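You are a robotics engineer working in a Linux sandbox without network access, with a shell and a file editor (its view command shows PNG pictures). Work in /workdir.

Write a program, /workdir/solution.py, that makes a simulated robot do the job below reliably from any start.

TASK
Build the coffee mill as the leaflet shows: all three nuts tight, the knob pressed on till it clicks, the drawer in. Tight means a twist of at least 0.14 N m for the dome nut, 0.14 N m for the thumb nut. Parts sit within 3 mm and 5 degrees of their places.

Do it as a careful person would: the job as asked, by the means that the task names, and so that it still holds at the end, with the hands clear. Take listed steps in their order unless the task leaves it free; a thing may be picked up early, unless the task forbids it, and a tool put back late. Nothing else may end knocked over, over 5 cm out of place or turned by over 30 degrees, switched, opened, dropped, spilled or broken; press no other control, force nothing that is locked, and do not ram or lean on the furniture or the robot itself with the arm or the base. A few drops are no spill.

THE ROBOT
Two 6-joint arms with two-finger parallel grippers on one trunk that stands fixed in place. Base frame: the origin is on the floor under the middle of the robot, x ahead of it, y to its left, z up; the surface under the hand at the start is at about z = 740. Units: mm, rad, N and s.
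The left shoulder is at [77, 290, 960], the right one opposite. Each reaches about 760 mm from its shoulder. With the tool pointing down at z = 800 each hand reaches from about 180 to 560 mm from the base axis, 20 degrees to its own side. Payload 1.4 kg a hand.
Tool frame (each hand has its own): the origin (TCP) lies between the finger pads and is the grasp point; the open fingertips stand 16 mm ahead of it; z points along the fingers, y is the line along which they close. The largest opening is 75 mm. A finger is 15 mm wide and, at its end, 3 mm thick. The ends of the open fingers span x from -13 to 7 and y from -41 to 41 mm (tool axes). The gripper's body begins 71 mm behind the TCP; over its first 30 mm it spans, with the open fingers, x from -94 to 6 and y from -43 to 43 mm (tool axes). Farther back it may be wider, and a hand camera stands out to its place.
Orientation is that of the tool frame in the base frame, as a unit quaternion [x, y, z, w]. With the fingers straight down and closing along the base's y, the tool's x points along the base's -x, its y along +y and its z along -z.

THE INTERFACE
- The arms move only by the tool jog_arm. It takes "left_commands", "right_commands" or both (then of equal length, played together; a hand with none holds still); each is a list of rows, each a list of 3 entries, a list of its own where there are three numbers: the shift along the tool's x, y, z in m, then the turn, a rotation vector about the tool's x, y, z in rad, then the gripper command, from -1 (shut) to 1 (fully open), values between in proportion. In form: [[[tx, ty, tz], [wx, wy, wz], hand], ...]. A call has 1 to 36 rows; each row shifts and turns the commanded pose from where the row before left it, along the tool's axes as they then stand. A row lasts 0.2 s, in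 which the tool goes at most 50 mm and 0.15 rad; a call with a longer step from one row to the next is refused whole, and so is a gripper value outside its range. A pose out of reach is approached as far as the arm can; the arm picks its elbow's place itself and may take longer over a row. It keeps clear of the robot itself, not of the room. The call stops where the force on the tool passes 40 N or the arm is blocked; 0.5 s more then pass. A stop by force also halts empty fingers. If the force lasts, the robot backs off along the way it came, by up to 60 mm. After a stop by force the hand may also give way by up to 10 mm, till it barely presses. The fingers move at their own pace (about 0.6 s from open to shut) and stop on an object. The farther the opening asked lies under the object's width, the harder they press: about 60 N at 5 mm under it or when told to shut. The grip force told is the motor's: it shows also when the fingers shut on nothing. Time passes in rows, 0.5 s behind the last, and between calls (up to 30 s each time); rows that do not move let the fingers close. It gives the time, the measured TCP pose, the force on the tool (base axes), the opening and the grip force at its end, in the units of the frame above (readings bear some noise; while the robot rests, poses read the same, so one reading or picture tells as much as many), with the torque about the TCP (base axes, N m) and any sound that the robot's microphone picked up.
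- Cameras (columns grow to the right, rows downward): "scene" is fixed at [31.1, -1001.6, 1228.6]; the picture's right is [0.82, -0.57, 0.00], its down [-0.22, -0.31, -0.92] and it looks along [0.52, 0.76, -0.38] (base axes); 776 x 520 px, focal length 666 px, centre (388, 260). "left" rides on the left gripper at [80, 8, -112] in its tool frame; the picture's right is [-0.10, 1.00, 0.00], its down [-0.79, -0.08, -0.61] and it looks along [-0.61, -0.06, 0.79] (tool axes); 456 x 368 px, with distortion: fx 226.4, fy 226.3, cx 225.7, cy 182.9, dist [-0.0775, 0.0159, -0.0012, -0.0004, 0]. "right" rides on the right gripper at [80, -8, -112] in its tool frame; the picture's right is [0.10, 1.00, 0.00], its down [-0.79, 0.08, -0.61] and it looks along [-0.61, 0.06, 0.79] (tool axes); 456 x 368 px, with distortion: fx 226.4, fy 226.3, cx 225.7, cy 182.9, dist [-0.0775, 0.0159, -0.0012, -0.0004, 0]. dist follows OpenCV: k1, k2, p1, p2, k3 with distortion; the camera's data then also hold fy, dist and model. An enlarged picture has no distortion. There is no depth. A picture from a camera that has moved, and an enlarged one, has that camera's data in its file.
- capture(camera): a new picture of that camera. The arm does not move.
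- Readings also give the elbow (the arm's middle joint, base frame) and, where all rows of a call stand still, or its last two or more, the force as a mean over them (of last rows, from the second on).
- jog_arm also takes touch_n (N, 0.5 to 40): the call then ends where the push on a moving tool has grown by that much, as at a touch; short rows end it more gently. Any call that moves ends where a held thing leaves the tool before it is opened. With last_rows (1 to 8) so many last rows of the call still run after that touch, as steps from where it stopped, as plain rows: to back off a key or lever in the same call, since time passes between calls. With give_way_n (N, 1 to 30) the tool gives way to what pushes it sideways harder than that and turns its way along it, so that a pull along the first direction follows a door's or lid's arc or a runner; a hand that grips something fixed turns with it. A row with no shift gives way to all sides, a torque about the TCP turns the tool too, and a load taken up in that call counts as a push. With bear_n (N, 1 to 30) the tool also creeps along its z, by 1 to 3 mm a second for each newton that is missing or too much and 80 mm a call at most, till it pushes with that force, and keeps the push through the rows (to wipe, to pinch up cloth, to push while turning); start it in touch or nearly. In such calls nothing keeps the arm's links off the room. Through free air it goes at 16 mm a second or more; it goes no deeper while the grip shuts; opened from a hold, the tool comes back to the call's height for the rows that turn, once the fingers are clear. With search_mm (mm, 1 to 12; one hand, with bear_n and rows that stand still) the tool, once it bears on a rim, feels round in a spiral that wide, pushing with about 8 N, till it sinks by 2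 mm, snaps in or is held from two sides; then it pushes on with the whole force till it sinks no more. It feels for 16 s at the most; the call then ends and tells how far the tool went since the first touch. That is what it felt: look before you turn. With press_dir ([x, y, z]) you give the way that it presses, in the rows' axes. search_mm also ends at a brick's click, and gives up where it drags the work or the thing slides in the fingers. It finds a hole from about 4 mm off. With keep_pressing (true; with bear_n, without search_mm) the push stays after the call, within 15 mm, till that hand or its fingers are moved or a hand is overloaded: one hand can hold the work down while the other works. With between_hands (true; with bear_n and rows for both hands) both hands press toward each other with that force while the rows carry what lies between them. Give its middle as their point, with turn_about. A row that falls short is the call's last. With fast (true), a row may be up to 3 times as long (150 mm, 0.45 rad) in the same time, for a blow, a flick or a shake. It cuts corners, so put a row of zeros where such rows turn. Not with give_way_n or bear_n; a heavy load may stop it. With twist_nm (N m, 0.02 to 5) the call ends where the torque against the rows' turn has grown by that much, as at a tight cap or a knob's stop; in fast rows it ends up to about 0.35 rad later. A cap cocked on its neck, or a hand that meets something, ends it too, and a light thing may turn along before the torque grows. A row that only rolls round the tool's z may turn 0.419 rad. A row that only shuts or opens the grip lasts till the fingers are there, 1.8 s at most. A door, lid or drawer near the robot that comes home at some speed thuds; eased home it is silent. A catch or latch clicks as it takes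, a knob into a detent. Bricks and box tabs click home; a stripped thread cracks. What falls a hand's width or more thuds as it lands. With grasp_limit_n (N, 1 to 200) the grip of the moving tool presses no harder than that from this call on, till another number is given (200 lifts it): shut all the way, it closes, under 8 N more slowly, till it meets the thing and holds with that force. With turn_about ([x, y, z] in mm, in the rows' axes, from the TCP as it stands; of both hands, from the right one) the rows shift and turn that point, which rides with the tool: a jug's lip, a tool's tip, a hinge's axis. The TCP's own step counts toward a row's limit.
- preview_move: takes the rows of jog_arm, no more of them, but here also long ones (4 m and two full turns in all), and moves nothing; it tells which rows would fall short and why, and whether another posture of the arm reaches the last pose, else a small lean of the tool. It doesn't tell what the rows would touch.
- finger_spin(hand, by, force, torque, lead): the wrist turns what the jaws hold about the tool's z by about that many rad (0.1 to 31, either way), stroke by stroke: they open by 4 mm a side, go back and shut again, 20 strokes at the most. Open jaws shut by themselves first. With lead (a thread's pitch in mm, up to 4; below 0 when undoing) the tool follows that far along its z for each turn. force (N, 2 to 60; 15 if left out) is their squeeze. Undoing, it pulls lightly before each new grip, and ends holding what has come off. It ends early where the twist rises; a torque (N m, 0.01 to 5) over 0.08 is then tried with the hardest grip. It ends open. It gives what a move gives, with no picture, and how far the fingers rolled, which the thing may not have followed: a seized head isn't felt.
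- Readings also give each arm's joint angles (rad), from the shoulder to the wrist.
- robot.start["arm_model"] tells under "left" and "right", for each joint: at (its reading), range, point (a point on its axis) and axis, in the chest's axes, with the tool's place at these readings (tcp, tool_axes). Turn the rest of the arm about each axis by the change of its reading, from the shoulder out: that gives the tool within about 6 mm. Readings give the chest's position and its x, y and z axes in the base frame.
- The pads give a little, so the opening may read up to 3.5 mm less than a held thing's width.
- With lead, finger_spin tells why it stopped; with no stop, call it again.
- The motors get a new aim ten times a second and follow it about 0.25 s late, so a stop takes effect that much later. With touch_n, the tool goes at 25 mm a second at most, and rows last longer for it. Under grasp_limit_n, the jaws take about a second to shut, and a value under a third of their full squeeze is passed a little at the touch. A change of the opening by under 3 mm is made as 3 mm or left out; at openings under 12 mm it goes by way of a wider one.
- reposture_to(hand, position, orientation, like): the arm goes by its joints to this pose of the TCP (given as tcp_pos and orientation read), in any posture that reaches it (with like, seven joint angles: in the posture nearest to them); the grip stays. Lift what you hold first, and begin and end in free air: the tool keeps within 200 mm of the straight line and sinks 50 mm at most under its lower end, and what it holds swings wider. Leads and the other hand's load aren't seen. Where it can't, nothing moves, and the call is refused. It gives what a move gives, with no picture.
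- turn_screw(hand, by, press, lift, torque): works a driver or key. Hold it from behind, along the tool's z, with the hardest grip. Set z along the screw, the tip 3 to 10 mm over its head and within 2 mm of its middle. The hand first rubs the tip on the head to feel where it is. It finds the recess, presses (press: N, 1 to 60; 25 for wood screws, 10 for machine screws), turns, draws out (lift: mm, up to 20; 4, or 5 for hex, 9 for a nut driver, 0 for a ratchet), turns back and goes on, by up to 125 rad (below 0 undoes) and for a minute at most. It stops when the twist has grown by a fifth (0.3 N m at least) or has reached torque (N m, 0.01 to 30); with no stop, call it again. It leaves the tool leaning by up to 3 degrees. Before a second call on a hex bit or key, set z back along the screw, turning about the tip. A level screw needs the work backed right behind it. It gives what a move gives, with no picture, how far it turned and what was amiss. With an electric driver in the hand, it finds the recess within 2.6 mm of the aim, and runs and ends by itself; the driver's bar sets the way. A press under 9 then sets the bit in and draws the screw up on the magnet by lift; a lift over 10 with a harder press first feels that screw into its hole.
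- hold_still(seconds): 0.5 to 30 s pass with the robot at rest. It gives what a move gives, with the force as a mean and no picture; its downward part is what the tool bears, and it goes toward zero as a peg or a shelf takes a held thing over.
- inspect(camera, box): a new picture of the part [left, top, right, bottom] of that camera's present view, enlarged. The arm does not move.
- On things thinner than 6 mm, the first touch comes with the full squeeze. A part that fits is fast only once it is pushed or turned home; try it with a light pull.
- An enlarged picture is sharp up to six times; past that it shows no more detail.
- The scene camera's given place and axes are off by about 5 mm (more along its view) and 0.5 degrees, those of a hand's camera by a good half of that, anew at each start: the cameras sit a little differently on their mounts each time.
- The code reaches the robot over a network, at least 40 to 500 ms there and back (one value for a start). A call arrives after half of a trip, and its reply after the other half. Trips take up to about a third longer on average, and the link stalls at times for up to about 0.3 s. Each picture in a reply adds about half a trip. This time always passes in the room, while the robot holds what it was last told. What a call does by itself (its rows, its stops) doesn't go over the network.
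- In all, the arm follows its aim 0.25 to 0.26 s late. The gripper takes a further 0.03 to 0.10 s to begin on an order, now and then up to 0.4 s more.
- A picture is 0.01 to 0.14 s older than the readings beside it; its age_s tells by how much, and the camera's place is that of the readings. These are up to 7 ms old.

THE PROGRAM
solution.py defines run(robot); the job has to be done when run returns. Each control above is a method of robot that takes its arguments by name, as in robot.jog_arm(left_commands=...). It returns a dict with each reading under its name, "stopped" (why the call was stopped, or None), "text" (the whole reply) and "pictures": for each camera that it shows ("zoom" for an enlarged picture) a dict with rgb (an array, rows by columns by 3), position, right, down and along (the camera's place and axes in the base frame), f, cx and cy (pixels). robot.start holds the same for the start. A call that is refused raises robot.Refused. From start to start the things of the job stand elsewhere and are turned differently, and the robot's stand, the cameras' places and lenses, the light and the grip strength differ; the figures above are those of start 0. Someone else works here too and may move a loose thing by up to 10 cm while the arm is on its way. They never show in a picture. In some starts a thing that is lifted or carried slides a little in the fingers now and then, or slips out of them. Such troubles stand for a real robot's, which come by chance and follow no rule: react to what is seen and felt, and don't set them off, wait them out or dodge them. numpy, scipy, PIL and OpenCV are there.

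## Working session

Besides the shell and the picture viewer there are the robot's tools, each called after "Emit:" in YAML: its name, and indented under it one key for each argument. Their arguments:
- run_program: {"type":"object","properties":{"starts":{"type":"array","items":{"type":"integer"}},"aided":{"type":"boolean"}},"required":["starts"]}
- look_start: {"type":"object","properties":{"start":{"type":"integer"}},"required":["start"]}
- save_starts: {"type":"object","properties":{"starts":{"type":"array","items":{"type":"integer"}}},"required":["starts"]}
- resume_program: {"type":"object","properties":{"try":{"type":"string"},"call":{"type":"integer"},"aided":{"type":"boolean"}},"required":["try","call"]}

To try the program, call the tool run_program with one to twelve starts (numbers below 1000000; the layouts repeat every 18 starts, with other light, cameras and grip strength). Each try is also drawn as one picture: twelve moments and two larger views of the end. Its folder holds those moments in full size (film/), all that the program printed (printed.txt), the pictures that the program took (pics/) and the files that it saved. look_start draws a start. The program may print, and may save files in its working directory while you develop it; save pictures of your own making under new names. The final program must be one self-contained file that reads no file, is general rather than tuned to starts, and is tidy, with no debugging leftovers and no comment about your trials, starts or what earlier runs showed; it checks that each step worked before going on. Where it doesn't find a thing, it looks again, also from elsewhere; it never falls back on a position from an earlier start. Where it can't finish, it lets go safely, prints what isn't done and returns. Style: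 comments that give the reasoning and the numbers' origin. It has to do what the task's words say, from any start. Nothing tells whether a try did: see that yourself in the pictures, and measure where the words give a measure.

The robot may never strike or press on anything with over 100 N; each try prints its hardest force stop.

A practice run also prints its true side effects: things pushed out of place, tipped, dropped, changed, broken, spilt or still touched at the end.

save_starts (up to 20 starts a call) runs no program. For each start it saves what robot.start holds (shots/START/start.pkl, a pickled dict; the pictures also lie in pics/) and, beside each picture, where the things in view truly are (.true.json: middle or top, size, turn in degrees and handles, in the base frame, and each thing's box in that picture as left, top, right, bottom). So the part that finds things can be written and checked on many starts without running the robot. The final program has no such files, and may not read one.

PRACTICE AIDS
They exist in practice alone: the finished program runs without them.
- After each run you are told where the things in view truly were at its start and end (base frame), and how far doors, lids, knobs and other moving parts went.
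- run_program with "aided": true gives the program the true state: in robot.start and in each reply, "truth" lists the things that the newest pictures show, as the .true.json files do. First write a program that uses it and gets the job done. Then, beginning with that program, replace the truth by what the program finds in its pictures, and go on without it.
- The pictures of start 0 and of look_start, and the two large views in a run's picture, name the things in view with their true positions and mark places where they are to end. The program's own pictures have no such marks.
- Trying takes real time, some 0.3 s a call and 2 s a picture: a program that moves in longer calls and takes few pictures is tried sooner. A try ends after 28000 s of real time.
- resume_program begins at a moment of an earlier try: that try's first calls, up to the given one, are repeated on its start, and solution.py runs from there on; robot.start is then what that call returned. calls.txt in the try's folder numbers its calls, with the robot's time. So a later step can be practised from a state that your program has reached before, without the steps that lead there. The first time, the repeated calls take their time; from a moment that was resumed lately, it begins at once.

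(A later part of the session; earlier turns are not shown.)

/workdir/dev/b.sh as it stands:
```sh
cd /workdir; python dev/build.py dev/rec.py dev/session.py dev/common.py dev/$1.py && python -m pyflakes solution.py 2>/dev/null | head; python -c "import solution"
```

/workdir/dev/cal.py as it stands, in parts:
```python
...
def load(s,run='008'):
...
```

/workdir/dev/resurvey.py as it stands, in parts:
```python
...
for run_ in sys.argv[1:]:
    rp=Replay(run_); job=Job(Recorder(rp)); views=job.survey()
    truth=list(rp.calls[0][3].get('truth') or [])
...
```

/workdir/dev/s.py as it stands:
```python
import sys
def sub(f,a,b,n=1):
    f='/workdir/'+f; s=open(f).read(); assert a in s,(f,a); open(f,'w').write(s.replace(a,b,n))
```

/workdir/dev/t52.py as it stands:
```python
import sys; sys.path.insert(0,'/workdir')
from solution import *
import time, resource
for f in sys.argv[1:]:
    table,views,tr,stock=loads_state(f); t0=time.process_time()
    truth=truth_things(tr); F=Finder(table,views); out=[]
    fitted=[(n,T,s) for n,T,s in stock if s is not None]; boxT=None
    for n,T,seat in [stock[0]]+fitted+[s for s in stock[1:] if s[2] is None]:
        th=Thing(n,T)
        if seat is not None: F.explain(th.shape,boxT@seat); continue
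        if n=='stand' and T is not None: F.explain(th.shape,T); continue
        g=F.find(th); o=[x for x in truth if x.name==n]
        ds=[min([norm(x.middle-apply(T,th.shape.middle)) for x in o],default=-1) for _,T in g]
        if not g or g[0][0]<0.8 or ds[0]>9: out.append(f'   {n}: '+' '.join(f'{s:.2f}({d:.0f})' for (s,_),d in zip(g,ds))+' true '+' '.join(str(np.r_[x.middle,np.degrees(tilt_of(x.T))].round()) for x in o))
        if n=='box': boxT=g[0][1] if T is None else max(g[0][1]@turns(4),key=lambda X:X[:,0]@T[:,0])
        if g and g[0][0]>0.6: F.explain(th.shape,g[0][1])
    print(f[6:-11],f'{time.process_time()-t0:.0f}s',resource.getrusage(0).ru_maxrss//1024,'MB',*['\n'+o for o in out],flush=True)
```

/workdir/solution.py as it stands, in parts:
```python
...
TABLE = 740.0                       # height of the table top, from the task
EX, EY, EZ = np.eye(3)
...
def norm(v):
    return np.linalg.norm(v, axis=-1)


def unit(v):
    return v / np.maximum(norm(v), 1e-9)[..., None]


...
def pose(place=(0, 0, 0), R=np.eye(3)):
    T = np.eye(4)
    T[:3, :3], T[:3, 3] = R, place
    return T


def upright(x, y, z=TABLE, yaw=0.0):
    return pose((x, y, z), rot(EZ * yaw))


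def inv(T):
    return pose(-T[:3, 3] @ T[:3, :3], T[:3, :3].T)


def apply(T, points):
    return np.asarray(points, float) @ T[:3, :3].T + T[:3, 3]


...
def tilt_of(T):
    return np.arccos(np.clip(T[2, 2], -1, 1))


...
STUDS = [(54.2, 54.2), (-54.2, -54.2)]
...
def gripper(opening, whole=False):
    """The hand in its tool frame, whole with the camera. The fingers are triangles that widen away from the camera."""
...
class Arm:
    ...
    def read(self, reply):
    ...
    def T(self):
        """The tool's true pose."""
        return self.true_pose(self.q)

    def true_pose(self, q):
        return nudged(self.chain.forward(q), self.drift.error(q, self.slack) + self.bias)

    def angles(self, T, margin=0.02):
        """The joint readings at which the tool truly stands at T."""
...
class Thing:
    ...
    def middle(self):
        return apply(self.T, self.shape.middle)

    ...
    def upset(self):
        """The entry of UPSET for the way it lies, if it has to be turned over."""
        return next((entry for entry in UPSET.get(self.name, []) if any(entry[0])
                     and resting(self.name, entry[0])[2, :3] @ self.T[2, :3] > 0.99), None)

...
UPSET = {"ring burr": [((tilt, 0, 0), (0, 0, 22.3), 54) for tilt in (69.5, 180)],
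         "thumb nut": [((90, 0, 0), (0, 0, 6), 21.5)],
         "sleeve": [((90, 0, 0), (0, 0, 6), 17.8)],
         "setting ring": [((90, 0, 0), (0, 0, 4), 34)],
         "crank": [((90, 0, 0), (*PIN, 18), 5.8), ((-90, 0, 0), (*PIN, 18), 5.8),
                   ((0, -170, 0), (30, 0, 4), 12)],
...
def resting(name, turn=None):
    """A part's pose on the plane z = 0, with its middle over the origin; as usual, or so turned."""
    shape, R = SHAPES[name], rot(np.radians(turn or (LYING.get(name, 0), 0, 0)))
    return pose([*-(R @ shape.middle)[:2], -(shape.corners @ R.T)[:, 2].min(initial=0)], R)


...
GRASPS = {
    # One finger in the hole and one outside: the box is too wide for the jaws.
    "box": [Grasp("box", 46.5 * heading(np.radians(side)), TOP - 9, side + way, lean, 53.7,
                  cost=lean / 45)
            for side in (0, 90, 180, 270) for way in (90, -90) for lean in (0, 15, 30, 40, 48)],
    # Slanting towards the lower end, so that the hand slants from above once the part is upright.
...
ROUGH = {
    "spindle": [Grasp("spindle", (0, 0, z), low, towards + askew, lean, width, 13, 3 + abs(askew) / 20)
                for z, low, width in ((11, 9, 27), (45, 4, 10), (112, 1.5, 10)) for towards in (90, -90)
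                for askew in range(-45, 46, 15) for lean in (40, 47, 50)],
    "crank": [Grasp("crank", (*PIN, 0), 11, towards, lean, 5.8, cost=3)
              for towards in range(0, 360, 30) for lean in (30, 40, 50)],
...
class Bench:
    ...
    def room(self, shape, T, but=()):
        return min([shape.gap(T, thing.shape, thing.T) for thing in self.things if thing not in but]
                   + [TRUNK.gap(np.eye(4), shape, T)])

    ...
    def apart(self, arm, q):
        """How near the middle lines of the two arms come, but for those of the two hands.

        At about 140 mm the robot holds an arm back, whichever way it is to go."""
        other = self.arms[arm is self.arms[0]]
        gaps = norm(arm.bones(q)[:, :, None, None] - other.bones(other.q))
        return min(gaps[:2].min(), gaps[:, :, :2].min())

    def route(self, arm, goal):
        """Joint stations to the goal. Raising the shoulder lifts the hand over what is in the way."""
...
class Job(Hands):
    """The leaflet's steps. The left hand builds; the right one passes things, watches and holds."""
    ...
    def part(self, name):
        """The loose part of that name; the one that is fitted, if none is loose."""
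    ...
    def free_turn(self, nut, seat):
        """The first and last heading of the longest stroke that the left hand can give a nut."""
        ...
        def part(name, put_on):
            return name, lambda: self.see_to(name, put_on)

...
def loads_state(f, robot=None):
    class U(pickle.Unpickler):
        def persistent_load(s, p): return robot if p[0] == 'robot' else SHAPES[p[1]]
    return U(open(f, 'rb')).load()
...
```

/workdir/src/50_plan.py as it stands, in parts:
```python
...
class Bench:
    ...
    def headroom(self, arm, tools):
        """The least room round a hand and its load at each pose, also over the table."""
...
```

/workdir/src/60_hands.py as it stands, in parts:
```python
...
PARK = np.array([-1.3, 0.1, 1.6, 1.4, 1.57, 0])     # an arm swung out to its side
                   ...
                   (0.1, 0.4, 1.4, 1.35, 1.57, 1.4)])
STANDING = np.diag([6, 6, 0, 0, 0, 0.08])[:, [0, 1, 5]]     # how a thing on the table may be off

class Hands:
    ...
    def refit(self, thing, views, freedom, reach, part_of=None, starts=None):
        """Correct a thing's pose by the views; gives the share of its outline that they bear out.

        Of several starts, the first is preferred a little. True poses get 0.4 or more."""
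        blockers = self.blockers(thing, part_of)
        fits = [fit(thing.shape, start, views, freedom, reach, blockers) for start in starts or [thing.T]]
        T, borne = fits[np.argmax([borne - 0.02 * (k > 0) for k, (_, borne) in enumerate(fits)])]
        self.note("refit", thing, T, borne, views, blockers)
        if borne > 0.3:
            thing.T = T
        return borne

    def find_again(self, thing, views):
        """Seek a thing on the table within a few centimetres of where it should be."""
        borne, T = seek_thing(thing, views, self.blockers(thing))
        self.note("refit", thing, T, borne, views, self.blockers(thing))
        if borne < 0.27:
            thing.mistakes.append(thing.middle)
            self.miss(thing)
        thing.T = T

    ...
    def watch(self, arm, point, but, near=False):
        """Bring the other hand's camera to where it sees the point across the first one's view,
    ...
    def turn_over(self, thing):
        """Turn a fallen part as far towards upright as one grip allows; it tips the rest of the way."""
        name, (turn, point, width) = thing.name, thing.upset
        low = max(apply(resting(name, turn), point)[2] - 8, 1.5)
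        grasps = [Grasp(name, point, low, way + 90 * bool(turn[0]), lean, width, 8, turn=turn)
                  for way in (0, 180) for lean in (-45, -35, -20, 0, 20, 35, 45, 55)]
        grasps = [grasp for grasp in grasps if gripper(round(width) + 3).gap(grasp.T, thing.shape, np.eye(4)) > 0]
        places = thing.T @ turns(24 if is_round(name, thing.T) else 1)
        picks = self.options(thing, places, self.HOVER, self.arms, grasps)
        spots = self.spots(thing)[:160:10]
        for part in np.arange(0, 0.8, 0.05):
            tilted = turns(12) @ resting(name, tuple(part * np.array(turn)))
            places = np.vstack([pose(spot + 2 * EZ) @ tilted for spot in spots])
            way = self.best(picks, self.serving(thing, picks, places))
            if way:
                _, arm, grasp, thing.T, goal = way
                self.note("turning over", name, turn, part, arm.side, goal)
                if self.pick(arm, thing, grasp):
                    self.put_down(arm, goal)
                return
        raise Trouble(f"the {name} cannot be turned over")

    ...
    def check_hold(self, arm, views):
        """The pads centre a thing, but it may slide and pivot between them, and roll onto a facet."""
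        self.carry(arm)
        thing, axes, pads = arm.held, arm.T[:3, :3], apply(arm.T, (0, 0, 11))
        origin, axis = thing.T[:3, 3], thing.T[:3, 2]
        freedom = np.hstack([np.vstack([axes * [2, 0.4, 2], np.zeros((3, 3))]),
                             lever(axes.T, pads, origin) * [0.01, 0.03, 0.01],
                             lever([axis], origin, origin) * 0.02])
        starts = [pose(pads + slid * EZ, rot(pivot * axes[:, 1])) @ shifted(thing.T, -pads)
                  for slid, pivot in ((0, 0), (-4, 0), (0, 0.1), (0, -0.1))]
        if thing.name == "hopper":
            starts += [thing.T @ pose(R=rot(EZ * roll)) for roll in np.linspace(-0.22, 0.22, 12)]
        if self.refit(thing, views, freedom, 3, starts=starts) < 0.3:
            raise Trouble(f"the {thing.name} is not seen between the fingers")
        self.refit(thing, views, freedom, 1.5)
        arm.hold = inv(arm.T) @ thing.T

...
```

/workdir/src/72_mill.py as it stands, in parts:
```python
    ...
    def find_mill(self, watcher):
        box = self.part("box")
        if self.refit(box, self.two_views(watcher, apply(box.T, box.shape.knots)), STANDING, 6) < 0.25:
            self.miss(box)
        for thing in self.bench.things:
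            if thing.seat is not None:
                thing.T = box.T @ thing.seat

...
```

```bash
cd /workdir && export OMP_NUM_THREADS=1 OPENBLAS_NUM_THREADS=1 && python - <<'E'
import sys; sys.path.insert(0,'dev')
from s import sub
sub('src/60_hands.py','''STANDING = np.diag(''','''SEEN = 0.25                         # of its outline; where a thing is, 0.35 to 0.9 is borne out, else up to 0.15
STANDING = np.diag(''')
sub('src/60_hands.py','''Of several starts, the first is preferred a little. True poses get 0.4 or more."""''','''Of several starts, the first is preferred a little."""''')
sub('src/60_hands.py','''        if borne > 0.3:
''','''        if borne > SEEN:
''')
sub('src/60_hands.py','if borne < 0.27:','if borne < SEEN:')
sub('src/60_hands.py','starts=starts) < 0.3:','starts=starts) < SEEN:')
sub('src/72_mill.py','STANDING, 6) < 0.25:','STANDING, 6) < SEEN:')
sub('src/72_mill.py','starts=starts) < 0.3:','starts=starts) < SEEN:')
sub('src/74_nuts.py','starts=starts) < 0.3:','starts=starts) < SEEN:')
E
sh dev/b.sh e8; ls runs/046_start60/ck* runs/046_start57/ck*; cat > dev/t64.py <<'E'
"""dry run of turn_over"""
import sys; sys.path.insert(0,'/workdir')
from solution import *
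import glob, time
f=sorted(glob.glob(f'runs/046_start{sys.argv[1]}/ck_*_{sys.argv[2]}.pkl'))[0]
for name in UPSET:
  for turn,_,_ in UPSET[name]:
    if not any(turn): continue
    outs=[]; t0=time.process_time()
    for where,yaw in (((400,330),0.3),((470,0),2.0),((420,-150),4.0)):
        job,_,_=loads_state(f); th=[t for t in job.stock if t.name==name][0]
        for o in job.bench.things[:]:
            if o is not th and o.name not in('box','stand') and norm(o.middle[:2]-where)<70: job.bench.things.remove(o)
        th.T=upright(*where,TABLE,yaw)@resting(name,turn); th.fallen=True; th.seat=None
        if job.bench.room(th.shape,th.T,[th])<5: outs.append('occupied'); continue
        got=[]
        job.note=lambda k,*a: got.append(a) if k=='turning over' else None
        job.pick=lambda arm,thing,grasp: got.append(np.degrees(np.arccos(-(thing.T@grasp.T)[2,2]))) or False
        try:
            assert th.upset[0]==turn,(th.upset,turn)
            job.turn_over(th); outs.append(f'part {got[0][2]:.2f} {got[0][3]} lean {got[1]:.0f} left {np.degrees(tilt_of(got[0][4])):.0f}')
        except Trouble as e: outs.append('FAIL')
    print(name,turn,outs,f'{time.process_time()-t0:.0f}s',flush=True)
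E
timeout 550 python dev/t64.py 60 spindle
```

```text
runs/046_start57/ck_0142_box.pkl
runs/046_start57/ck_0213_spindle.pkl
runs/046_start57/ck_0273_ring_burr.pkl
runs/046_start57/ck_0491_hopper.pkl
runs/046_start57/ck_0647_first_thumb_nut.pkl
runs/046_start57/ck_1345_second_thumb_nut.pkl
runs/046_start57/ck_1401_lid.pkl
runs/046_start57/ck_1459_sleeve.pkl
runs/046_start57/ck_1511_setting_ring.pkl
runs/046_start57/ck_1605_crank.pkl
runs/046_start60/ck_0135_box.pkl
runs/046_start60/ck_0192_spindle.pkl
runs/046_start60/ck_0278_ring_burr.pkl
runs/046_start60/ck_0353_hopper.pkl
runs/046_start60/ck_0519_first_thumb_nut.pkl
runs/046_start60/ck_0803_second_thumb_nut.pkl
runs/046_start60/ck_0851_lid.pkl
runs/046_start60/ck_0921_sleeve.pkl
runs/046_start60/ck_0976_setting_ring.pkl
runs/046_start60/ck_1121_crank.pkl
runs/046_start60/ck_1257_dome_nut.pkl
ring burr (69.5, 0, 0) ['part 0.15 left lean 20 left 10', 'part 0.50 right lean 20 left 35', 'part 0.00 left lean 45 left 0'] 1s
ring burr (180, 0, 0) ['part 0.55 left lean 45 left 99', 'part 0.55 right lean 45 left 99', 'part 0.55 right lean 45 left 99'] 1s
thumb nut (90, 0, 0) ['part 0.50 left lean 0 left 45', 'part 0.70 right lean 20 left 63', 'part 0.15 left lean 45 left 14'] 1s
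sleeve (90, 0, 0) ['part 0.50 left lean 0 left 45', 'part 0.70 right lean 20 left 63', 'part 0.15 left lean 45 left 14'] 0s
setting ring (90, 0, 0) ['part 0.45 left lean 0 left 40', 'part 0.70 right lean 20 left 63', 'part 0.15 left lean 45 left 14'] 1s
crank (90, 0, 0) ['part 0.20 left lean 20 left 18', 'FAIL', 'part 0.10 left lean 45 left 9'] 0s
crank (-90, 0, 0) ['part 0.45 left lean 0 left 40', 'FAIL', 'part 0.20 right lean 20 left 18'] 0s
crank (0, -170, 0) ['part 0.45 left lean 45 left 76', 'part 0.45 right lean 45 left 76', 'part 0.55 right lean 20 left 94'] 0s
dome nut (90, 0, 0) ['part 0.50 left lean 0 left 45', 'part 0.70 right lean 20 left 63', 'part 0.15 left lean 45 left 14'] 0s
dome nut (124, 0, 0) ['part 0.65 left lean 0 left 81', 'FAIL', 'part 0.40 left lean 45 left 50'] 0s
knob (180, 0, 0) ['part 0.55 left lean 45 left 99', 'part 0.55 right lean 45 left 99', 'part 0.55 right lean 45 left 99'] 1s
```

```bash
cd /workdir && export OMP_NUM_THREADS=1 OPENBLAS_NUM_THREADS=1 && python - <<'E'
import sys; sys.path.insert(0,'dev')
from s import sub
sub('src/60_hands.py','for part in np.arange(0, 0.8, 0.05):','for part in (*np.arange(0, 0.65, 0.05), 1):         # at worst it is only laid down handier')
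E
sh dev/b.sh e8; cat > dev/t65.py <<'E'
"""dry run of watch at the studs, spindle, and for look_closer"""
import sys; sys.path.insert(0,'/workdir')
from solution import *
import glob, time
def place(job,arm,q): arm.q=np.array(q); arm.command=arm.q.copy()
for f in sorted(glob.glob('runs/046_start*/ck_*_hopper.pkl')):
    out=[]
    for stud in STUDS+[(0,0)]:
        job,_,_=loads_state(f); box=job.stock[0]; nut=job.part('thumb nut' if any(stud) else 'sleeve'); L=job.left
        place(job,job.right,PARK)
        seat=box.T@pose((*stud,96 if any(stud) else 151))
        yaw=job.free_turn(nut,seat)[0]-0.1 if any(stud) else np.arctan2(*(seat[:3,3]-L.chain.base)[1::-1])
        g=GRASPS[nut.name][0 if any(stud) else 2]; L.held=nut; L.hold=inv(g.T); L.opening=0; L.width=19
        nut.T=upright(*seat[:3,3]+(38 if any(stud) else 46)*EZ,yaw); place(job,L,L.angles(nut.T@g.T))
        got=[]
        def travel(arm,q):
            t0=time.process_time(); st=job.bench.route(arm,q); got.append((st is not None, round(job.bench.apart(arm,q)), round(time.process_time()-t0,1))); place(job,arm,q)
        job.travel=travel; job.note=lambda *a: got.append(a)
        w=job.watch(L,seat[:3,3]+(26 if any(stud) else 34)*EZ,[nut])
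        if w:
            eye=apply(w.T,w.mount[:3,3]); le=apply(L.T,L.mount[:3,3]); p=seat[:3,3]
            got.append(('dist',round(norm(eye-p)),'angle',round(np.degrees(np.arccos(unit(eye-p)@unit(le-p))))))
        out.append(got)
    print(f[5:16],out,flush=True)
job,_,_=loads_state(sorted(glob.glob('runs/046_start60/ck_*_box.pkl'))[0]); res=[]
for x in (340,450,560,680):
  row=[]
  for y in (-420,-250,-80,100,280,450):
    place(job,job.left,PARK); place(job,job.right,PARK); p=np.array([x,y,748.]); th=job.part('dome nut'); th.T=upright(x,y)
    idle=max(job.arms,key=lambda a:norm(a.chain.base-p)); job.travel=lambda arm,q: place(job,arm,q); job.note=lambda *a:None
    if job.bench.room(th.shape,th.T,[th])<-5: row.append('occ'); continue
    w=job.watch(idle,p,[th],True); row.append(w and f'{w.side[0]}{norm(apply(w.T,w.mount[:3,3])-p):.0f}')
  print(x,row)
for n,gs in ROUGH.items():
    for g in gs[:1]+gs[-1:]:
        hand=gripper(g.opening,True); z=apply(resting(n)@g.T,hand.knots)[:,2]; print(n,round(z.min(),1),round(z[hand.knots[:,2]<-40].min(),1),end='; ')
E
python dev/t65.py
```

```text
046_start54 [[(True, 289, 0.1), ('dist', 400, 'angle', 72)], [(True, 201, 0.1), ('dist', 404, 'angle', 47)], [(True, 300, 0.1), ('dist', 403, 'angle', 83)]]
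046_start57 [[(True, 291, 0.1), ('dist', 400, 'angle', 75)], [(True, 209, 0.1), ('dist', 404, 'angle', 48)], [(True, 316, 0.1), ('dist', 403, 'angle', 82)]]
046_start59 [[(True, 273, 0.1), ('dist', 400, 'angle', 70)], [(True, 202, 0.1), ('dist', 404, 'angle', 45)], [(True, 301, 0.1), ('dist', 403, 'angle', 83)]]
046_start60 [[(True, 291, 0.1), ('dist', 400, 'angle', 71)], [(True, 216, 0.1), ('dist', 404, 'angle', 47)], [(True, 308, 0.1), ('dist', 403, 'angle', 84)]]
046_start68 [[(True, 287, 0.1), ('dist', 400, 'angle', 74)], [(True, 198, 0.1), ('dist', 404, 'angle', 50)], [(True, 298, 0.1), ('dist', 403, 'angle', 78)]]
340 ['r240', 'r240', 'r240', 'occ', 'l240', 'l240']
450 ['r240', 'r240', 'r240', 'l390', 'l240', 'l240']
560 ['r240', 'r300', 'r240', 'l390', 'l240', 'l300']
680 ['r300', 'r300', 'r300', 'l300', 'l240', 'l300']
spindle 9.0 34.6; spindle 1.2 1.2; crank 11.0 61.7; crank 10.7 10.7; knob 7.0 19.7; knob 7.0 19.7; hopper 7.2 7.2; hopper 7.2 7.2; ring burr 8.8 8.8; ring burr 8.8 8.8; thumb nut 6.2 6.2; thumb nut 6.2 6.2; lid 5.5 5.5; lid 5.5 5.5; sleeve 6.2 6.2; sleeve 6.2 6.2; setting ring 3.0 7.9; setting ring 3.0 7.9; dome nut 5.0 7.3; dome nut 5.0 7.3; 
```

```bash
cd /workdir && export OMP_NUM_THREADS=1 OPENBLAS_NUM_THREADS=1 && sleep 3; ls cases/046*finder* | wc -l; timeout 560 python dev/t52.py $(for s in 54 55 57 59 60 62 68 69; do ls cases/046_start${s}_*finder.pkl | head -1; done)
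```

```text
42
046_start54_0047 23s 250 MB 
   thumb nut: 0.71(6) 0.51(95) 0.21(444) 0.20(214) true [ 660. -145.  746.    0.] [490. 122. 746.   0.]
046_start55_0050 29s 334 MB
046_start57_0049 33s 389 MB 
   dome nut: 0.71(4) 0.44(677) 0.43(283) 0.00(165) true [363. 158. 749.   0.]
046_start59_0046 31s 397 MB
046_start60_0047 31s 397 MB
046_start62_0044 26s 397 MB
046_start68_0047 31s 397 MB
046_start69_0045 26s 397 MB
```

```bash
cd /workdir && export OMP_NUM_THREADS=1 OPENBLAS_NUM_THREADS=1 && python - <<'E'
import pickle
log=pickle.load(open('runs/046_start62/log.pkl','rb'))
for n,nm,k,r in log[:8]: print(n,nm,{a:(len(b) if isinstance(b,list) else b) for a,b in k.items()}, r.get('stopped'), r.get('left_joint angles'), r.get('right_joint angles'), r['text'][:150].replace('\n','|') if n<4 else '')
E
diff <(sed -n '/def travel/,/def slide/p' /tmp/src046/60_hands.py) <(sed -n '/def travel/,/def slide/p' src/60_hands.py); diff <(sed -n '/def route/,/def holds/p' /tmp/src046/50_plan.py) <(sed -n '/def route/,/def holds/p' src/50_plan.py)
```

```text
1 jog_arm {'left_commands': 4} None [0.534, 0.257, 0.0, 1.477, 1.401, 1.559, 0.52] [0.445, 0.101, 0.0, 1.663, 1.375, 1.56, 0.431] time: 1.5|left_tcp_pos: [307.6, 125.6, 995.1]|left_orientation: [0.008, 1.0, -0.007, 0.0]|left_wrist_force: [0.0, -0.1, 0.6]|left_mean force: [0.02, 0
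2 jog_arm {'right_commands': 4} None [0.534, 0.257, 0.0, 1.477, 1.401, 1.559, 0.52] [0.445, 0.101, 0.0, 1.663, 1.375, 1.56, 0.431] time: 3.2|left_tcp_pos: [307.6, 125.6, 995.0]|left_orientation: [0.008, 1.0, -0.007, 0.0]|left_wrist_force: [0.2, -0.4, -0.8]|left_mean force: [-0.13,
3 jog_arm {'right_commands': 17} None [0.534, 0.257, 0.0, 1.477, 1.401, 1.559, 0.52] [-1.299, 0.089, 0.0, 1.599, 1.401, 1.585, -0.003] time: 7.5|left_tcp_pos: [307.6, 125.6, 995.0]|left_orientation: [0.008, 1.0, -0.007, 0.0]|left_wrist_force: [0.1, 0.0, 0.4]|left_wrist_torque: [0.02, 
4 jog_arm {'left_commands': 16} None [-0.602, 0.651, 0.0, 1.1, 1.248, 1.45, 0.602] [-1.299, 0.089, 0.0, 1.599, 1.401, 1.583, -0.003] 
5 capture {'camera': 'left'} None None None 
6 inspect {'camera': 'left', 'box': 4} None None None 
7 capture {'camera': 'left'} None None None 
8 jog_arm {'left_commands': 19} None [0.003, 0.745, 0.0, 0.951, 1.257, 1.702, -0.499] [-1.3, 0.091, 0.0, 1.597, 1.401, 1.583, -0.003] 
18,19c18
<         if self.other(arm).held is None:
<             self.park(self.other(arm))
---
>         self.park(self.other(arm))
24c23,24
<         if abs(arm.q[0] - PARK[0]) > 0.1:
---
>         """Swing an arm out of the way, unless its fingers are shut on something."""
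>         if abs(arm.q[0] - PARK[0]) > 0.1 and not (arm.opening == 0 and arm.width > 1):
4a5
>         apart = min(165, self.apart(arm, arm.q) - 3, self.apart(arm, goal) - 3)
9c10,11
<             return next(self.headroom(arm, [tool])) >= min(15 + 2 * arm.load, *need)
---
>             return (next(self.headroom(arm, [tool])) >= min(15 + 2 * arm.load, *need)
>                     and self.apart(arm, q) > apart)
```

```bash
cd /workdir && export OMP_NUM_THREADS=1 OPENBLAS_NUM_THREADS=1 && sed -i 's/\[:70\]$/[2:70]/' dev/t66.py && python dev/t66.py runs/046_start62
```

```text
import (93, 93)
job (105, 105)Traceback (most recent call last):
  File "/workdir/dev/t66.py", line 28, in <module>
    job.take_stock(); print('stock',rss(),time.process_time())
    ~~~~~~~~~~~~~~^^
  File "/workdir/solution.py", line 1698, in take_stock
    finder, box, doubtful = Finder(self.eyes.map, self.survey()), self.stock[0], {}
                                                  ~~~~~~~~~~~^^
  File "/workdir/dev/t66.py", line 26, in survey
    def survey(): v=_s(); print('survey',rss(),time.process_time()); return v
                    ~~^^
  File "/workdir/solution.py", line 1688, in survey
    shots.append((arm, eyes.capture(arm) if new else eyes.look(arm), arm.q, arm.slack))
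                       ~~~~~~~~~~~~^^^^^
  File "/workdir/solution.py", line 1093, in capture
    view = View(self.robot.capture(camera=arm.side)["pictures"][arm.side])
                ~~~~~~~~~~~~~~~~~~^^^^^^^^^^^^^^^^^
  File "/workdir/solution.py", line 2898, in call
    r = f(**k)
  File "/workdir/dev/t66.py", line 15, in call
    assert nm == name, (n, nm, name)
           ^^^^^^^^^^
AssertionError: (21, 'jog_arm', 'capture')
```

```bash
cd /workdir && export OMP_NUM_THREADS=1 OPENBLAS_NUM_THREADS=1 && python - <<'E'
import pickle
log=pickle.load(open('runs/046_start62/log.pkl','rb'))
for n,nm,k,r in log[15:46]: print(n,nm,{a:(len(b) if isinstance(b,list) else b) for a,b in k.items()}, r.get('stopped'), r.get('left_joint angles'), r.get('right_joint angles'))
E
diff <(sed -n '/def survey/,/def take_stock/p' /tmp/src046/60_hands.py) <(sed -n '/def survey/,/def take_stock/p' src/60_hands.py)
```

```text
16 jog_arm {'left_commands': 20} None [0.0, -0.161, 0.0, 1.803, 1.302, 1.4, 0.049] [-1.3, 0.093, 0.0, 1.595, 1.403, 1.583, -0.003]
17 capture {'camera': 'left'} None None None
18 jog_arm {'left_commands': 16} None [0.098, 0.405, 0.0, 1.395, 1.346, 1.571, 1.4] [-1.3, 0.093, 0.0, 1.595, 1.403, 1.583, -0.003]
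19 capture {'camera': 'left'} None None None
20 jog_arm {'left_commands': 17} None [-1.297, 0.103, 0.0, 1.602, 1.396, 1.578, 0.002] [-1.3, 0.093, 0.0, 1.595, 1.403, 1.581, -0.003]
21 jog_arm {'right_commands': 13} None [-1.297, 0.103, 0.0, 1.602, 1.396, 1.578, 0.002] [-0.602, 0.667, 0.0, 1.08, 1.258, 1.428, 0.602]
22 capture {'camera': 'right'} None None None
23 inspect {'camera': 'right', 'box': 4} None None None
24 capture {'camera': 'right'} None None None
25 jog_arm {'right_commands': 19} None [-1.297, 0.101, 0.0, 1.602, 1.396, 1.578, 0.002] [-0.005, 0.747, 0.0, 0.939, 1.257, 1.682, -0.501]
26 capture {'camera': 'right'} None None None
27 jog_arm {'right_commands': 12} None [-1.297, 0.101, 0.0, 1.602, 1.396, 1.576, 0.0] [0.447, 0.719, 0.0, 0.997, 1.25, 1.566, 0.194]
28 capture {'camera': 'right'} None None None
29 jog_arm {'right_commands': 12} None [-1.297, 0.101, 0.0, 1.602, 1.396, 1.576, 0.0] [0.897, 0.253, 0.0, 1.597, 1.408, 1.408, 0.401]
30 capture {'camera': 'right'} None None None
31 jog_arm {'right_commands': 15} None [-1.297, 0.101, 0.0, 1.602, 1.396, 1.576, 0.0] [-0.003, 0.298, 0.0, 1.504, 1.346, 1.838, -1.653]
32 capture {'camera': 'right'} None None None
33 jog_arm {'right_commands': 20} None [-1.297, 0.101, 0.0, 1.602, 1.398, 1.576, 0.0] [-0.002, -0.159, 0.0, 1.806, 1.295, 1.401, 0.049]
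34 capture {'camera': 'right'} None None None
35 jog_arm {'right_commands': 16} None [-1.297, 0.101, 0.0, 1.602, 1.398, 1.576, 0.0] [0.098, 0.396, 0.0, 1.407, 1.351, 1.573, 1.396]
36 capture {'camera': 'right'} None None None
37 jog_arm {'right_commands': 17} None [-1.297, 0.101, 0.0, 1.604, 1.398, 1.576, 0.0] [-1.299, 0.105, 0.0, 1.602, 1.403, 1.578, 0.0]
38 inspect {'camera': 'scene', 'box': 4} None None None
39 inspect {'camera': 'scene', 'box': 4} None None None
40 inspect {'camera': 'scene', 'box': 4} None None None
41 inspect {'camera': 'scene', 'box': 4} None None None
42 inspect {'camera': 'scene', 'box': 4} None None None
43 inspect {'camera': 'scene', 'box': 4} None None None
44 inspect {'camera': 'scene', 'box': 4} None None None
45 jog_arm {'left_commands': 21} None [0.524, 0.717, 0.0, 1.543, 0.878, 1.602, -0.023] [-1.299, 0.103, 0.0, 1.602, 1.403, 1.576, 0.0]
46 capture {'camera': 'left'} None None None
```

```bash
cd /workdir && export OMP_NUM_THREADS=1 OPENBLAS_NUM_THREADS=1 && cat > /tmp/q.py <<'E'
import sys,pickle,importlib.util
for path in ('/workdir/runs/046_start62/solution.py','/workdir/solution.py'):
    spec = importlib.util.spec_from_file_location('solution', path); S = importlib.util.module_from_spec(spec); sys.modules['solution'] = S; spec.loader.exec_module(S)
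    class R: start=pickle.load(open('/workdir/runs/046_start62/start.pkl','rb'))
    j=S.Job(R); j.right.q=S.PARK.copy()
    print([round(min(j.bench.headroom(j.left,[j.left.true_pose(q)]))) for q in S.SURVEY])
E
python /tmp/q.py; diff /tmp/src046/26_parts.py src/26_parts.py; diff <(sed -n '/def headroom/,/def route/p' /tmp/src046/50_plan.py) <(sed -n '/def headroom/,/def route/p' src/50_plan.py); grep -n 'def survey' -A22 runs/046_start62/solution.py | tail -24
```

```text
[28, 107, 174, 123, 52, 94, 100, 68, 107]
[28, 107, 174, 123, 52, 94, 100, 68, 107]
27c27
<                        lines=[circle(16, 33)]),
---
>                        lines=[circle(16, 33), circle(16.3, 0)]),
10a11,18
>     def apart(self, arm, q):
>         """How near the middle lines of the two arms come, but for those of the two hands.
> 
>         At about 140 mm the robot holds an arm back, whichever way it is to go."""
>         other = self.arms[arm is self.arms[0]]
>         gaps = norm(arm.bones(q)[:, :, None, None] - other.bones(other.q))
>         return min(gaps[:2].min(), gaps[:, :, :2].min())
> 
--
1613:    def survey(self):
1614-        """Pictures of the whole table. The first survey also maps it, and calibrates by the map."""
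1615-        eyes, shots = self.eyes, []
1616-        new = eyes.map.edges is None
1617-        elsewhere = np.sin(2.4 * self.surveys) * np.array([0.2, 0, 0, 0, 0, 0.2])
1618-        self.surveys += 1
1619-        for arm in sorted(self.arms, key=lambda arm: -norm(arm.chain.base - eyes.scene.eye)):
1620-            self.park(self.other(arm))
1621-            arm.opening = Arm.OPEN
1622-            stations = [q for q in SURVEY + elsewhere if min(self.bench.headroom(arm, [arm.true_pose(q)])) > 30]
1623-            for q in stations:
1624-                arm.bias = np.zeros(6)
1625-                self.travel(arm, q)
1626-                if new and arm not in eyes.mounted:
1627-                    eyes.find_mount(arm)
1628-                shots.append((arm, eyes.capture(arm) if new else eyes.look(arm), arm.q, arm.slack))
1629-        # The arm nearer to the scene camera came last, and now gets out of its sight.
1630-        self.travel(arm, min([PARK, *stations], key=lambda q: eyes.hidden_by(arm.body(q))))
1631-        tiles = eyes.scene_tiles([TRUNK] + [arm.body(arm.q) for arm in self.arms])
1632-        if new:
1633-            eyes.calibrate(tiles, shots)
1634-        return tiles + [view for _, view, _, _ in shots]
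1635-
```

```bash
cd /workdir && export OMP_NUM_THREADS=1 OPENBLAS_NUM_THREADS=1 && grep -n 'def solids' -A6 runs/046_start62/solution.py; cat > /tmp/q.py <<'E'
import sys,pickle,importlib.util
log=pickle.load(open('/workdir/runs/046_start62/log.pkl','rb'))
for n,nm,k,r in log[7:16]: print(n,nm,r.get('left_joint angles'))
for path in ('/workdir/runs/046_start62/solution.py','/workdir/solution.py'):
    spec = importlib.util.spec_from_file_location('solution', path); S = importlib.util.module_from_spec(spec); sys.modules['solution'] = S; spec.loader.exec_module(S)
    class R: start=pickle.load(open('/workdir/runs/046_start62/start.pkl','rb'))
    j=S.Job(R)
    print([round(min(j.bench.headroom(j.left,[j.left.true_pose(q)]))) for q in S.SURVEY]); j.right.read(log[2][3])
    print([round(min(j.bench.headroom(j.left,[j.left.true_pose(q)]))) for q in S.SURVEY])
E
python /tmp/q.py; grep -n 'def start_afresh' -A12 runs/046_start62/solution.py
```

```text
1321:    def solids(self, but=(), looking=None, whole=True):
1322-        """The things and the hands, but for the one that is looking, as (shape, pose)."""
1323-        return ([(thing.shape, thing.T) for thing in self.things if thing not in but]
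1324-                + [(gripper(round(arm.width), whole), arm.T) for arm in self.arms if arm is not looking])
1325-
1326-    def headroom(self, arm, tools):
1327-        """The least room round a hand and its load at each pose, also over the table."""
8 jog_arm [0.003, 0.745, 0.0, 0.951, 1.257, 1.702, -0.499]
9 capture None
10 jog_arm [0.45, 0.716, 0.0, 1.007, 1.244, 1.569, 0.197]
11 capture None
12 jog_arm [0.901, 0.246, 0.0, 1.609, 1.384, 1.408, 0.401]
13 capture None
14 jog_arm [-0.002, 0.297, 0.0, 1.515, 1.342, 1.847, -1.653]
15 capture None
16 jog_arm [0.0, -0.161, 0.0, 1.803, 1.302, 1.4, 0.049]
[28, 107, 174, 47, 24, 66, 55, 68, 107]
[28, 107, 174, 123, 52, 94, 100, 68, 107]
[28, 107, 174, 47, 24, 66, 55, 68, 107]
[28, 107, 174, 123, 52, 94, 100, 68, 107]
2654:    def start_afresh(self):
2655-        """With empty hands, and a new look at everything."""
2656-        for arm in self.arms:
2657-            self.let_go(arm)
2658-        for thing in self.bench.things[1:]:     # what was let slip on the spindle has slid down it
2659-            over = inv(self.stock[0].T) @ thing.T
2660-            if thing.seat is None and norm(over[:2, 3]) < 8 and 40 < over[2, 3] < SPINDLE_TOP and thing.name in SEATS:
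2661-                thing.seat = upright(*over[:2, 3], SEATS[thing.name], yaw_of(over))
2662-        self.take_stock()
2663-
2664-    def attempt(self, step):
2665-        """Gives whether the step has worked out, in a few tries."""
2666-        for tries in range(5):
```

```bash
cd /workdir && export OMP_NUM_THREADS=1 OPENBLAS_NUM_THREADS=1 && grep -n '^SURVEY' -A5 runs/046_start62/solution.py; grep -n 'SURVEY' runs/046_start62/solution.py; grep -n 'SURVEY' -A5 /tmp/src046/60_hands.py | head -8; cmp runs/046_start62/solution.py runs/046_start60/solution.py; python - <<'E'
import pickle
for s in (54,55,57,59,60,62,68,69):
    log=pickle.load(open(f'/workdir/runs/046_start{s}/log.pkl','rb'))
    print(s,[r['left_joint angles'][0] for n,nm,k,r in log[2:24] if 'left_commands' in k],[r['right_joint angles'][0] for n,nm,k,r in log[2:40] if 'right_commands' in k])
E
```

```text
1589:SURVEY = np.array([(-0.8, 0.05, 1.7, 1.45, 1.57, 0.2), (-0.6, 0.65, 1.1, 1.25, 1.45, 0.6),
1590-                   (0, 0.75, 0.95, 1.25, 1.7, -0.5), (0.45, 0.7, 1.0, 1.25, 1.57, 0.2),
1591-                   (0.9, 0.25, 1.6, 1.4, 1.4, 0.4), (0.3, 0.0, 1.75, 1.45, 1.7, -0.6),
1592-                   (0, 0.3, 1.5, 1.35, 1.85, -1.65), (0, -0.15, 1.8, 1.3, 1.4, 0.05),
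1593-                   (0.1, 0.4, 1.4, 1.35, 1.57, 1.4)])
1594-STANDING = np.diag([6, 6, 0, 0, 0, 0.08])[:, [0, 1, 5]]     # how a thing on the table may be off
1589:SURVEY = np.array([(-0.8, 0.05, 1.7, 1.45, 1.57, 0.2), (-0.6, 0.65, 1.1, 1.25, 1.45, 0.6),
1622:            stations = [q for q in SURVEY + elsewhere if min(self.bench.headroom(arm, [arm.true_pose(q)])) > 30]
8:SURVEY = np.array([(-0.8, 0.05, 1.7, 1.45, 1.57, 0.2), (-0.6, 0.65, 1.1, 1.25, 1.45, 0.6),
9-                   (0, 0.75, 0.95, 1.25, 1.7, -0.5), (0.45, 0.7, 1.0, 1.25, 1.57, 0.2),
10-                   (0.9, 0.25, 1.6, 1.4, 1.4, 0.4), (0.3, 0.0, 1.75, 1.45, 1.7, -0.6),
11-                   (0, 0.3, 1.5, 1.35, 1.85, -1.65), (0, -0.15, 1.8, 1.3, 1.4, 0.05),
12-                   (0.1, 0.4, 1.4, 1.35, 1.57, 1.4)])
13-STANDING = np.diag([6, 6, 0, 0, 0, 0.08])[:, [0, 1, 5]]     # how a thing on the table may be off
--
41:            stations = [q for q in SURVEY + elsewhere if min(self.bench.headroom(arm, [arm.true_pose(q)])) > 30]
54 [-1.3, -0.599] [-0.6, 0.002, 0.452, 0.897, -0.002, 0.0, 0.098, -1.3]
55 [-1.299, -0.599] [-0.597, -0.003, 0.45, 0.899, 0.305, -0.002, 0.002, 0.096, -1.299]
57 [-0.606, 0.003, 0.454, 0.899, 0.298, 0.003, 0.002, 0.096, -1.3] [-1.293, -0.607, -0.005, 0.447, 0.895, 0.305, 0.0, 0.002, 0.098]
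59 [-1.295, -0.602] [-0.602, 0.002, 0.45, 0.902, 0.0, 0.002, 0.099, -1.297]
60 [-0.602, 0.002, 0.449, 0.901, 0.298, 0.007, 0.0, 0.096, -1.299] [-1.302, -0.597, -0.003, 0.449, 0.895, 0.005, -0.005, 0.098, 0.902]
62 [-0.602, 0.003, 0.45, 0.901, -0.002, 0.0, 0.098, -1.297] [-1.299, -0.602, -0.005, 0.447, 0.897, -0.003, -0.002, 0.098, -1.299]
68 [-0.602, -0.002, 0.447, 0.897, 0.305, 0.0, 0.002, 0.096, -1.299] [-1.299, -0.599, -0.005, 0.454, 0.899, 0.003, 0.002, 0.099, -1.3]
69 [-0.595, -0.003, 0.449, 0.899, 0.002, 0.003, 0.098, -1.295] [-1.293, -0.604, -0.005, 0.452, 0.899, 0.002, 0.0, 0.101, -1.297]
```

```bash
cd /workdir && export OMP_NUM_THREADS=1 OPENBLAS_NUM_THREADS=1 && sed -i 's/\[arm.true_pose(q)\])) > 30\]/[arm.true_pose(q)])) > 25]/' src/60_hands.py && sh dev/b.sh e8 && sed -i 's/^job=Job(/import solution; solution.SURVEY=np.delete(SURVEY,[0,5],0)\njob=Job(/' dev/t66.py && python dev/t66.py runs/046_start62
```

```text
import (93, 93)
job (105, 105)
survey (251, 265) 17.334661718
stock (232, 286) 44.190571627
hull diff 0.3114120529513116 grain 4.7683716e-07
[42 79s] stock

(236, 286)
```

```bash
cd /workdir && grep -e '==' runs/046_start60/out.txt runs/046_start57/out.txt | cut -c1-120; ls -l --time-style=full-iso runs/046_start60/ck* | awk '{print $7,$9}'; ls -l --time-style=full-iso runs/046_start60/solution.py runs/046_start60/pics/000* | awk '{print $7,$9}'
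```

```text
runs/046_start60/out.txt:== checkpoint box: call 135 t=268.9 cpu=59
runs/046_start60/out.txt:== checkpoint spindle: call 192 t=346.6 cpu=63
runs/046_start60/out.txt:== checkpoint ring burr: call 278 t=465.7 cpu=67
runs/046_start60/out.txt:== checkpoint hopper: call 353 t=564.0 cpu=71
runs/046_start60/out.txt:== checkpoint first thumb nut: call 519 t=882.5 cpu=80
runs/046_start60/out.txt:== checkpoint second thumb nut: call 803 t=1317.6 cpu=91
runs/046_start60/out.txt:== checkpoint lid: call 851 t=1386.6 cpu=96
runs/046_start60/out.txt:== checkpoint sleeve: call 921 t=1479.4 cpu=100
runs/046_start60/out.txt:== checkpoint setting ring: call 976 t=1549.7 cpu=103
runs/046_start60/out.txt:== checkpoint crank: call 1121 t=1791.3 cpu=128
runs/046_start60/out.txt:== checkpoint dome nut: call 1257 t=2069.5 cpu=139
runs/046_start60/out.txt:== end 2998.6
runs/046_start57/out.txt:== checkpoint box: call 142 t=282.4 cpu=64
runs/046_start57/out.txt:== checkpoint spindle: call 213 t=374.6 cpu=68
runs/046_start57/out.txt:== checkpoint ring burr: call 273 t=458.0 cpu=71
runs/046_start57/out.txt:== checkpoint hopper: call 491 t=812.9 cpu=100
runs/046_start57/out.txt:== checkpoint first thumb nut: call 647 t=1114.6 cpu=109
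runs/046_start57/out.txt:== checkpoint second thumb nut: call 1345 t=2130.4 cpu=165
runs/046_start57/out.txt:== checkpoint lid: call 1401 t=2206.8 cpu=169
runs/046_start57/out.txt:== checkpoint sleeve: call 1459 t=2284.4 cpu=173
runs/046_start57/out.txt:== checkpoint setting ring: call 1511 t=2354.1 cpu=177
runs/046_start57/out.txt:== checkpoint crank: call 1605 t=2498.4 cpu=184
runs/046_start57/out.txt:== end 2865.2
19:25:03.377379259 runs/046_start60/ck_0135_box.pkl
19:26:41.096356579 runs/046_start60/ck_0192_spindle.pkl
19:29:27.244349118 runs/046_start60/ck_0278_ring_burr.pkl
19:32:12.289481793 runs/046_start60/ck_0353_hopper.pkl
19:41:30.044316658 runs/046_start60/ck_0519_first_thumb_nut.pkl
19:57:53.644272485 runs/046_start60/ck_0803_second_thumb_nut.pkl
20:00:16.116988735 runs/046_start60/ck_0851_lid.pkl
20:03:05.600741438 runs/046_start60/ck_0921_sleeve.pkl
20:05:29.124252030 runs/046_start60/ck_0976_setting_ring.pkl
20:12:07.076234159 runs/046_start60/ck_1121_crank.pkl
20:27:08.040193697 runs/046_start60/ck_1257_dome_nut.pkl
00:00:00.000000000 runs/046_start60/pics/000_left.json
00:00:00.000000000 runs/046_start60/pics/000_left.png
00:00:00.000000000 runs/046_start60/pics/000_right.json
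00:00:00.000000000 runs/046_start60/pics/000_right.png
00:00:00.000000000 runs/046_start60/pics/000_scene.json
00:00:00.000000000 runs/046_start60/pics/000_scene.png
19:15:30.429659855 runs/046_start60/solution.py
```

```bash
cd /workdir && grep -e '!!' runs/046_*/out.txt | cut -c10-200 | awk '{k=$0; sub(/\[[0-9]+ [0-9]+s\]/,"",k); sub(/\|.*/,"",k); if (k!=p) print substr($0,1,170); p=k}'
```

```text
start54/out.txt:[512 810s] !! TROUBLE the thumb nut was not found @ <lambda>>set_thumb_nut>part | 
start54/out.txt:[1438 1700s] !! TROUBLE the thumb nut does not get tight @ <lambda>>set_thumb_nut>run_down | left hand out of reach, approached as far as the arm can: row
start54/out.txt:[1443 1705s] !! TROUBLE the left arm was stopped on its way (out of reach) @ start_afresh>take_stock>survey>park>travel | left hand out of reach, approach
start54/out.txt:!! GAVE UP second thumb nut
start55/out.txt:[224 396s] !! TROUBLE the ring burr is not where it should be @ set_burr>over_spindle>bring>fetch>pick>take>find_again | 
start55/out.txt:[273 481s] !! TROUBLE no grasp was found for the ring burr @ set_burr>over_spindle>bring>fetch | 
start55/out.txt:!! GAVE UP ring burr
start57/out.txt:[360 593s] !! TROUBLE the hopper does not go in @ set_hopper>enter | 
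start57/out.txt:[651 1128s] !! TROUBLE the thumb nut is not where it should be @ <lambda>>set_thumb_nut>bring>fetch>pick>take>find_again | 
start57/out.txt:[1230 1908s] !! TROUBLE the fingers have missed the thumb nut @ <lambda>>set_thumb_nut>run_down | stopped in row 3 (left hand): the held thing left the to
start57/out.txt:[1605 2498s] !! TROUBLE the dome nut was not found @ set_dome_nut>part | 
start57/out.txt:!! GAVE UP dome nut
start59/out.txt:[63 132s] !! TROUBLE the setting ring has slipped out of the fingers @ set_box>move_aside>put_down>go>travel>carry | stopped in row 7 (left hand): the hel
start59/out.txt:[383 626s] !! TROUBLE the box could not be brought within reach @ set_box | 
start59/out.txt:[2248 3057s] !! TROUBLE the fingers have missed the dome nut @ set_dome_nut>run_down | 
start59/out.txt:[2322 3198s] !! TROUBLE the right hand has missed the crank @ set_dome_nut>hold_crank | 
start59/out.txt:[2379 3312s] !! TROUBLE the dome nut is not where it should be @ set_dome_nut>return_to_nut>take>find_again | 
start59/out.txt:[2479 3498s] !! TROUBLE the dome nut was not found @ set_dome_nut>part | 
start59/out.txt:!! GAVE UP dome nut
start60/out.txt:[999 1591s] !! TROUBLE the crank has slipped out of the fingers @ set_crank>over_spindle>bring>go>travel>carry | heard: thud | stopped in row 10 (left han
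start60/out.txt:[1330 2166s] !! TROUBLE the knob does not sit right @ set_knob>leave | 
start60/out.txt:[1444 2387s] !! TROUBLE the knob could not be picked up @ set_knob>bring>fetch | 
start60/out.txt:!! GAVE UP knob
start62/out.txt:[122 252s] !! TROUBLE the ring burr has slipped out of the fingers @ set_box>move_aside>put_down>go>travel>carry | stopped in row 11 (left hand): the held
start62/out.txt:[277 577s] !! TROUBLE the ring burr was not found @ set_burr>over_spindle>part | 
start62/out.txt:[361 736s] !! TROUBLE the ring burr does not reach its seat @ set_burr>set_home | 
start62/out.txt:[365 747s] !! TROUBLE the ring burr does not come off the mill @ start_afresh>let_go>lay_down>lift_off | 
start62/out.txt:[492 999s] !! TROUBLE the ring burr does not go in @ set_burr>enter | 
start62/out.txt:!! GAVE UP ring burr
start68/out.txt:[104 222s] !! TROUBLE the spindle has slipped out of the fingers @ set_box>move_aside>put_down>go>travel>carry | stopped in row 8 (left hand): the held th
start68/out.txt:[390 742s] !! TROUBLE the hopper does not go in @ set_hopper>enter | 
start68/out.txt:[446 873s] !! TROUBLE the hopper is not where it should be @ set_hopper>over_spindle>bring>fetch>pick>take>find_again | 
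start68/out.txt:[730 1429s] !! TROUBLE the right arm was stopped on its way (out of reach) @ <lambda>>set_thumb_nut>bring>watch>travel | 
start68/out.txt:[733 1444s] !! TROUBLE the thumb nut has slipped out of the fingers @ start_afresh>let_go>lay_down>put_down>go>travel>carry | stopped in row 25 (left hand
start68/out.txt:[788 1567s] !! TROUBLE the right arm was stopped on its way (out of reach) @ <lambda>>set_thumb_nut>bring>watch>travel | 
start68/out.txt:[792 1571s] !! TROUBLE the thumb nut does not come off the mill @ start_afresh>let_go>lay_down>lift_off | left hand out of reach, approached as far as the
start68/out.txt:!! GAVE UP second thumb nut
start69/out.txt:[109 213s] !! TROUBLE the thumb nut is not where it should be @ set_box>move_aside>pick>take>find_again | 
start69/out.txt:[310 568s] !! TROUBLE the spindle does not go in @ set_spindle>enter | 
start69/out.txt:[440 788s] !! TROUBLE the ring burr has slipped out of the fingers @ set_burr>over_spindle>bring>fetch>pick>slide>carry | stopped in row 6 (left hand): th
start69/out.txt:[627 1080s] !! TROUBLE the hopper does not reach its seat @ set_hopper>set_home | 
start69/out.txt:[631 1089s] !! TROUBLE the hopper does not come off the mill @ start_afresh>let_go>lay_down>lift_off | 
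start69/out.txt:[660 1146s] !! TROUBLE the hopper is not where it should be @ start_afresh>let_go>lay_down>put_down>find_again | 
start69/out.txt:!! GAVE UP hopper
```

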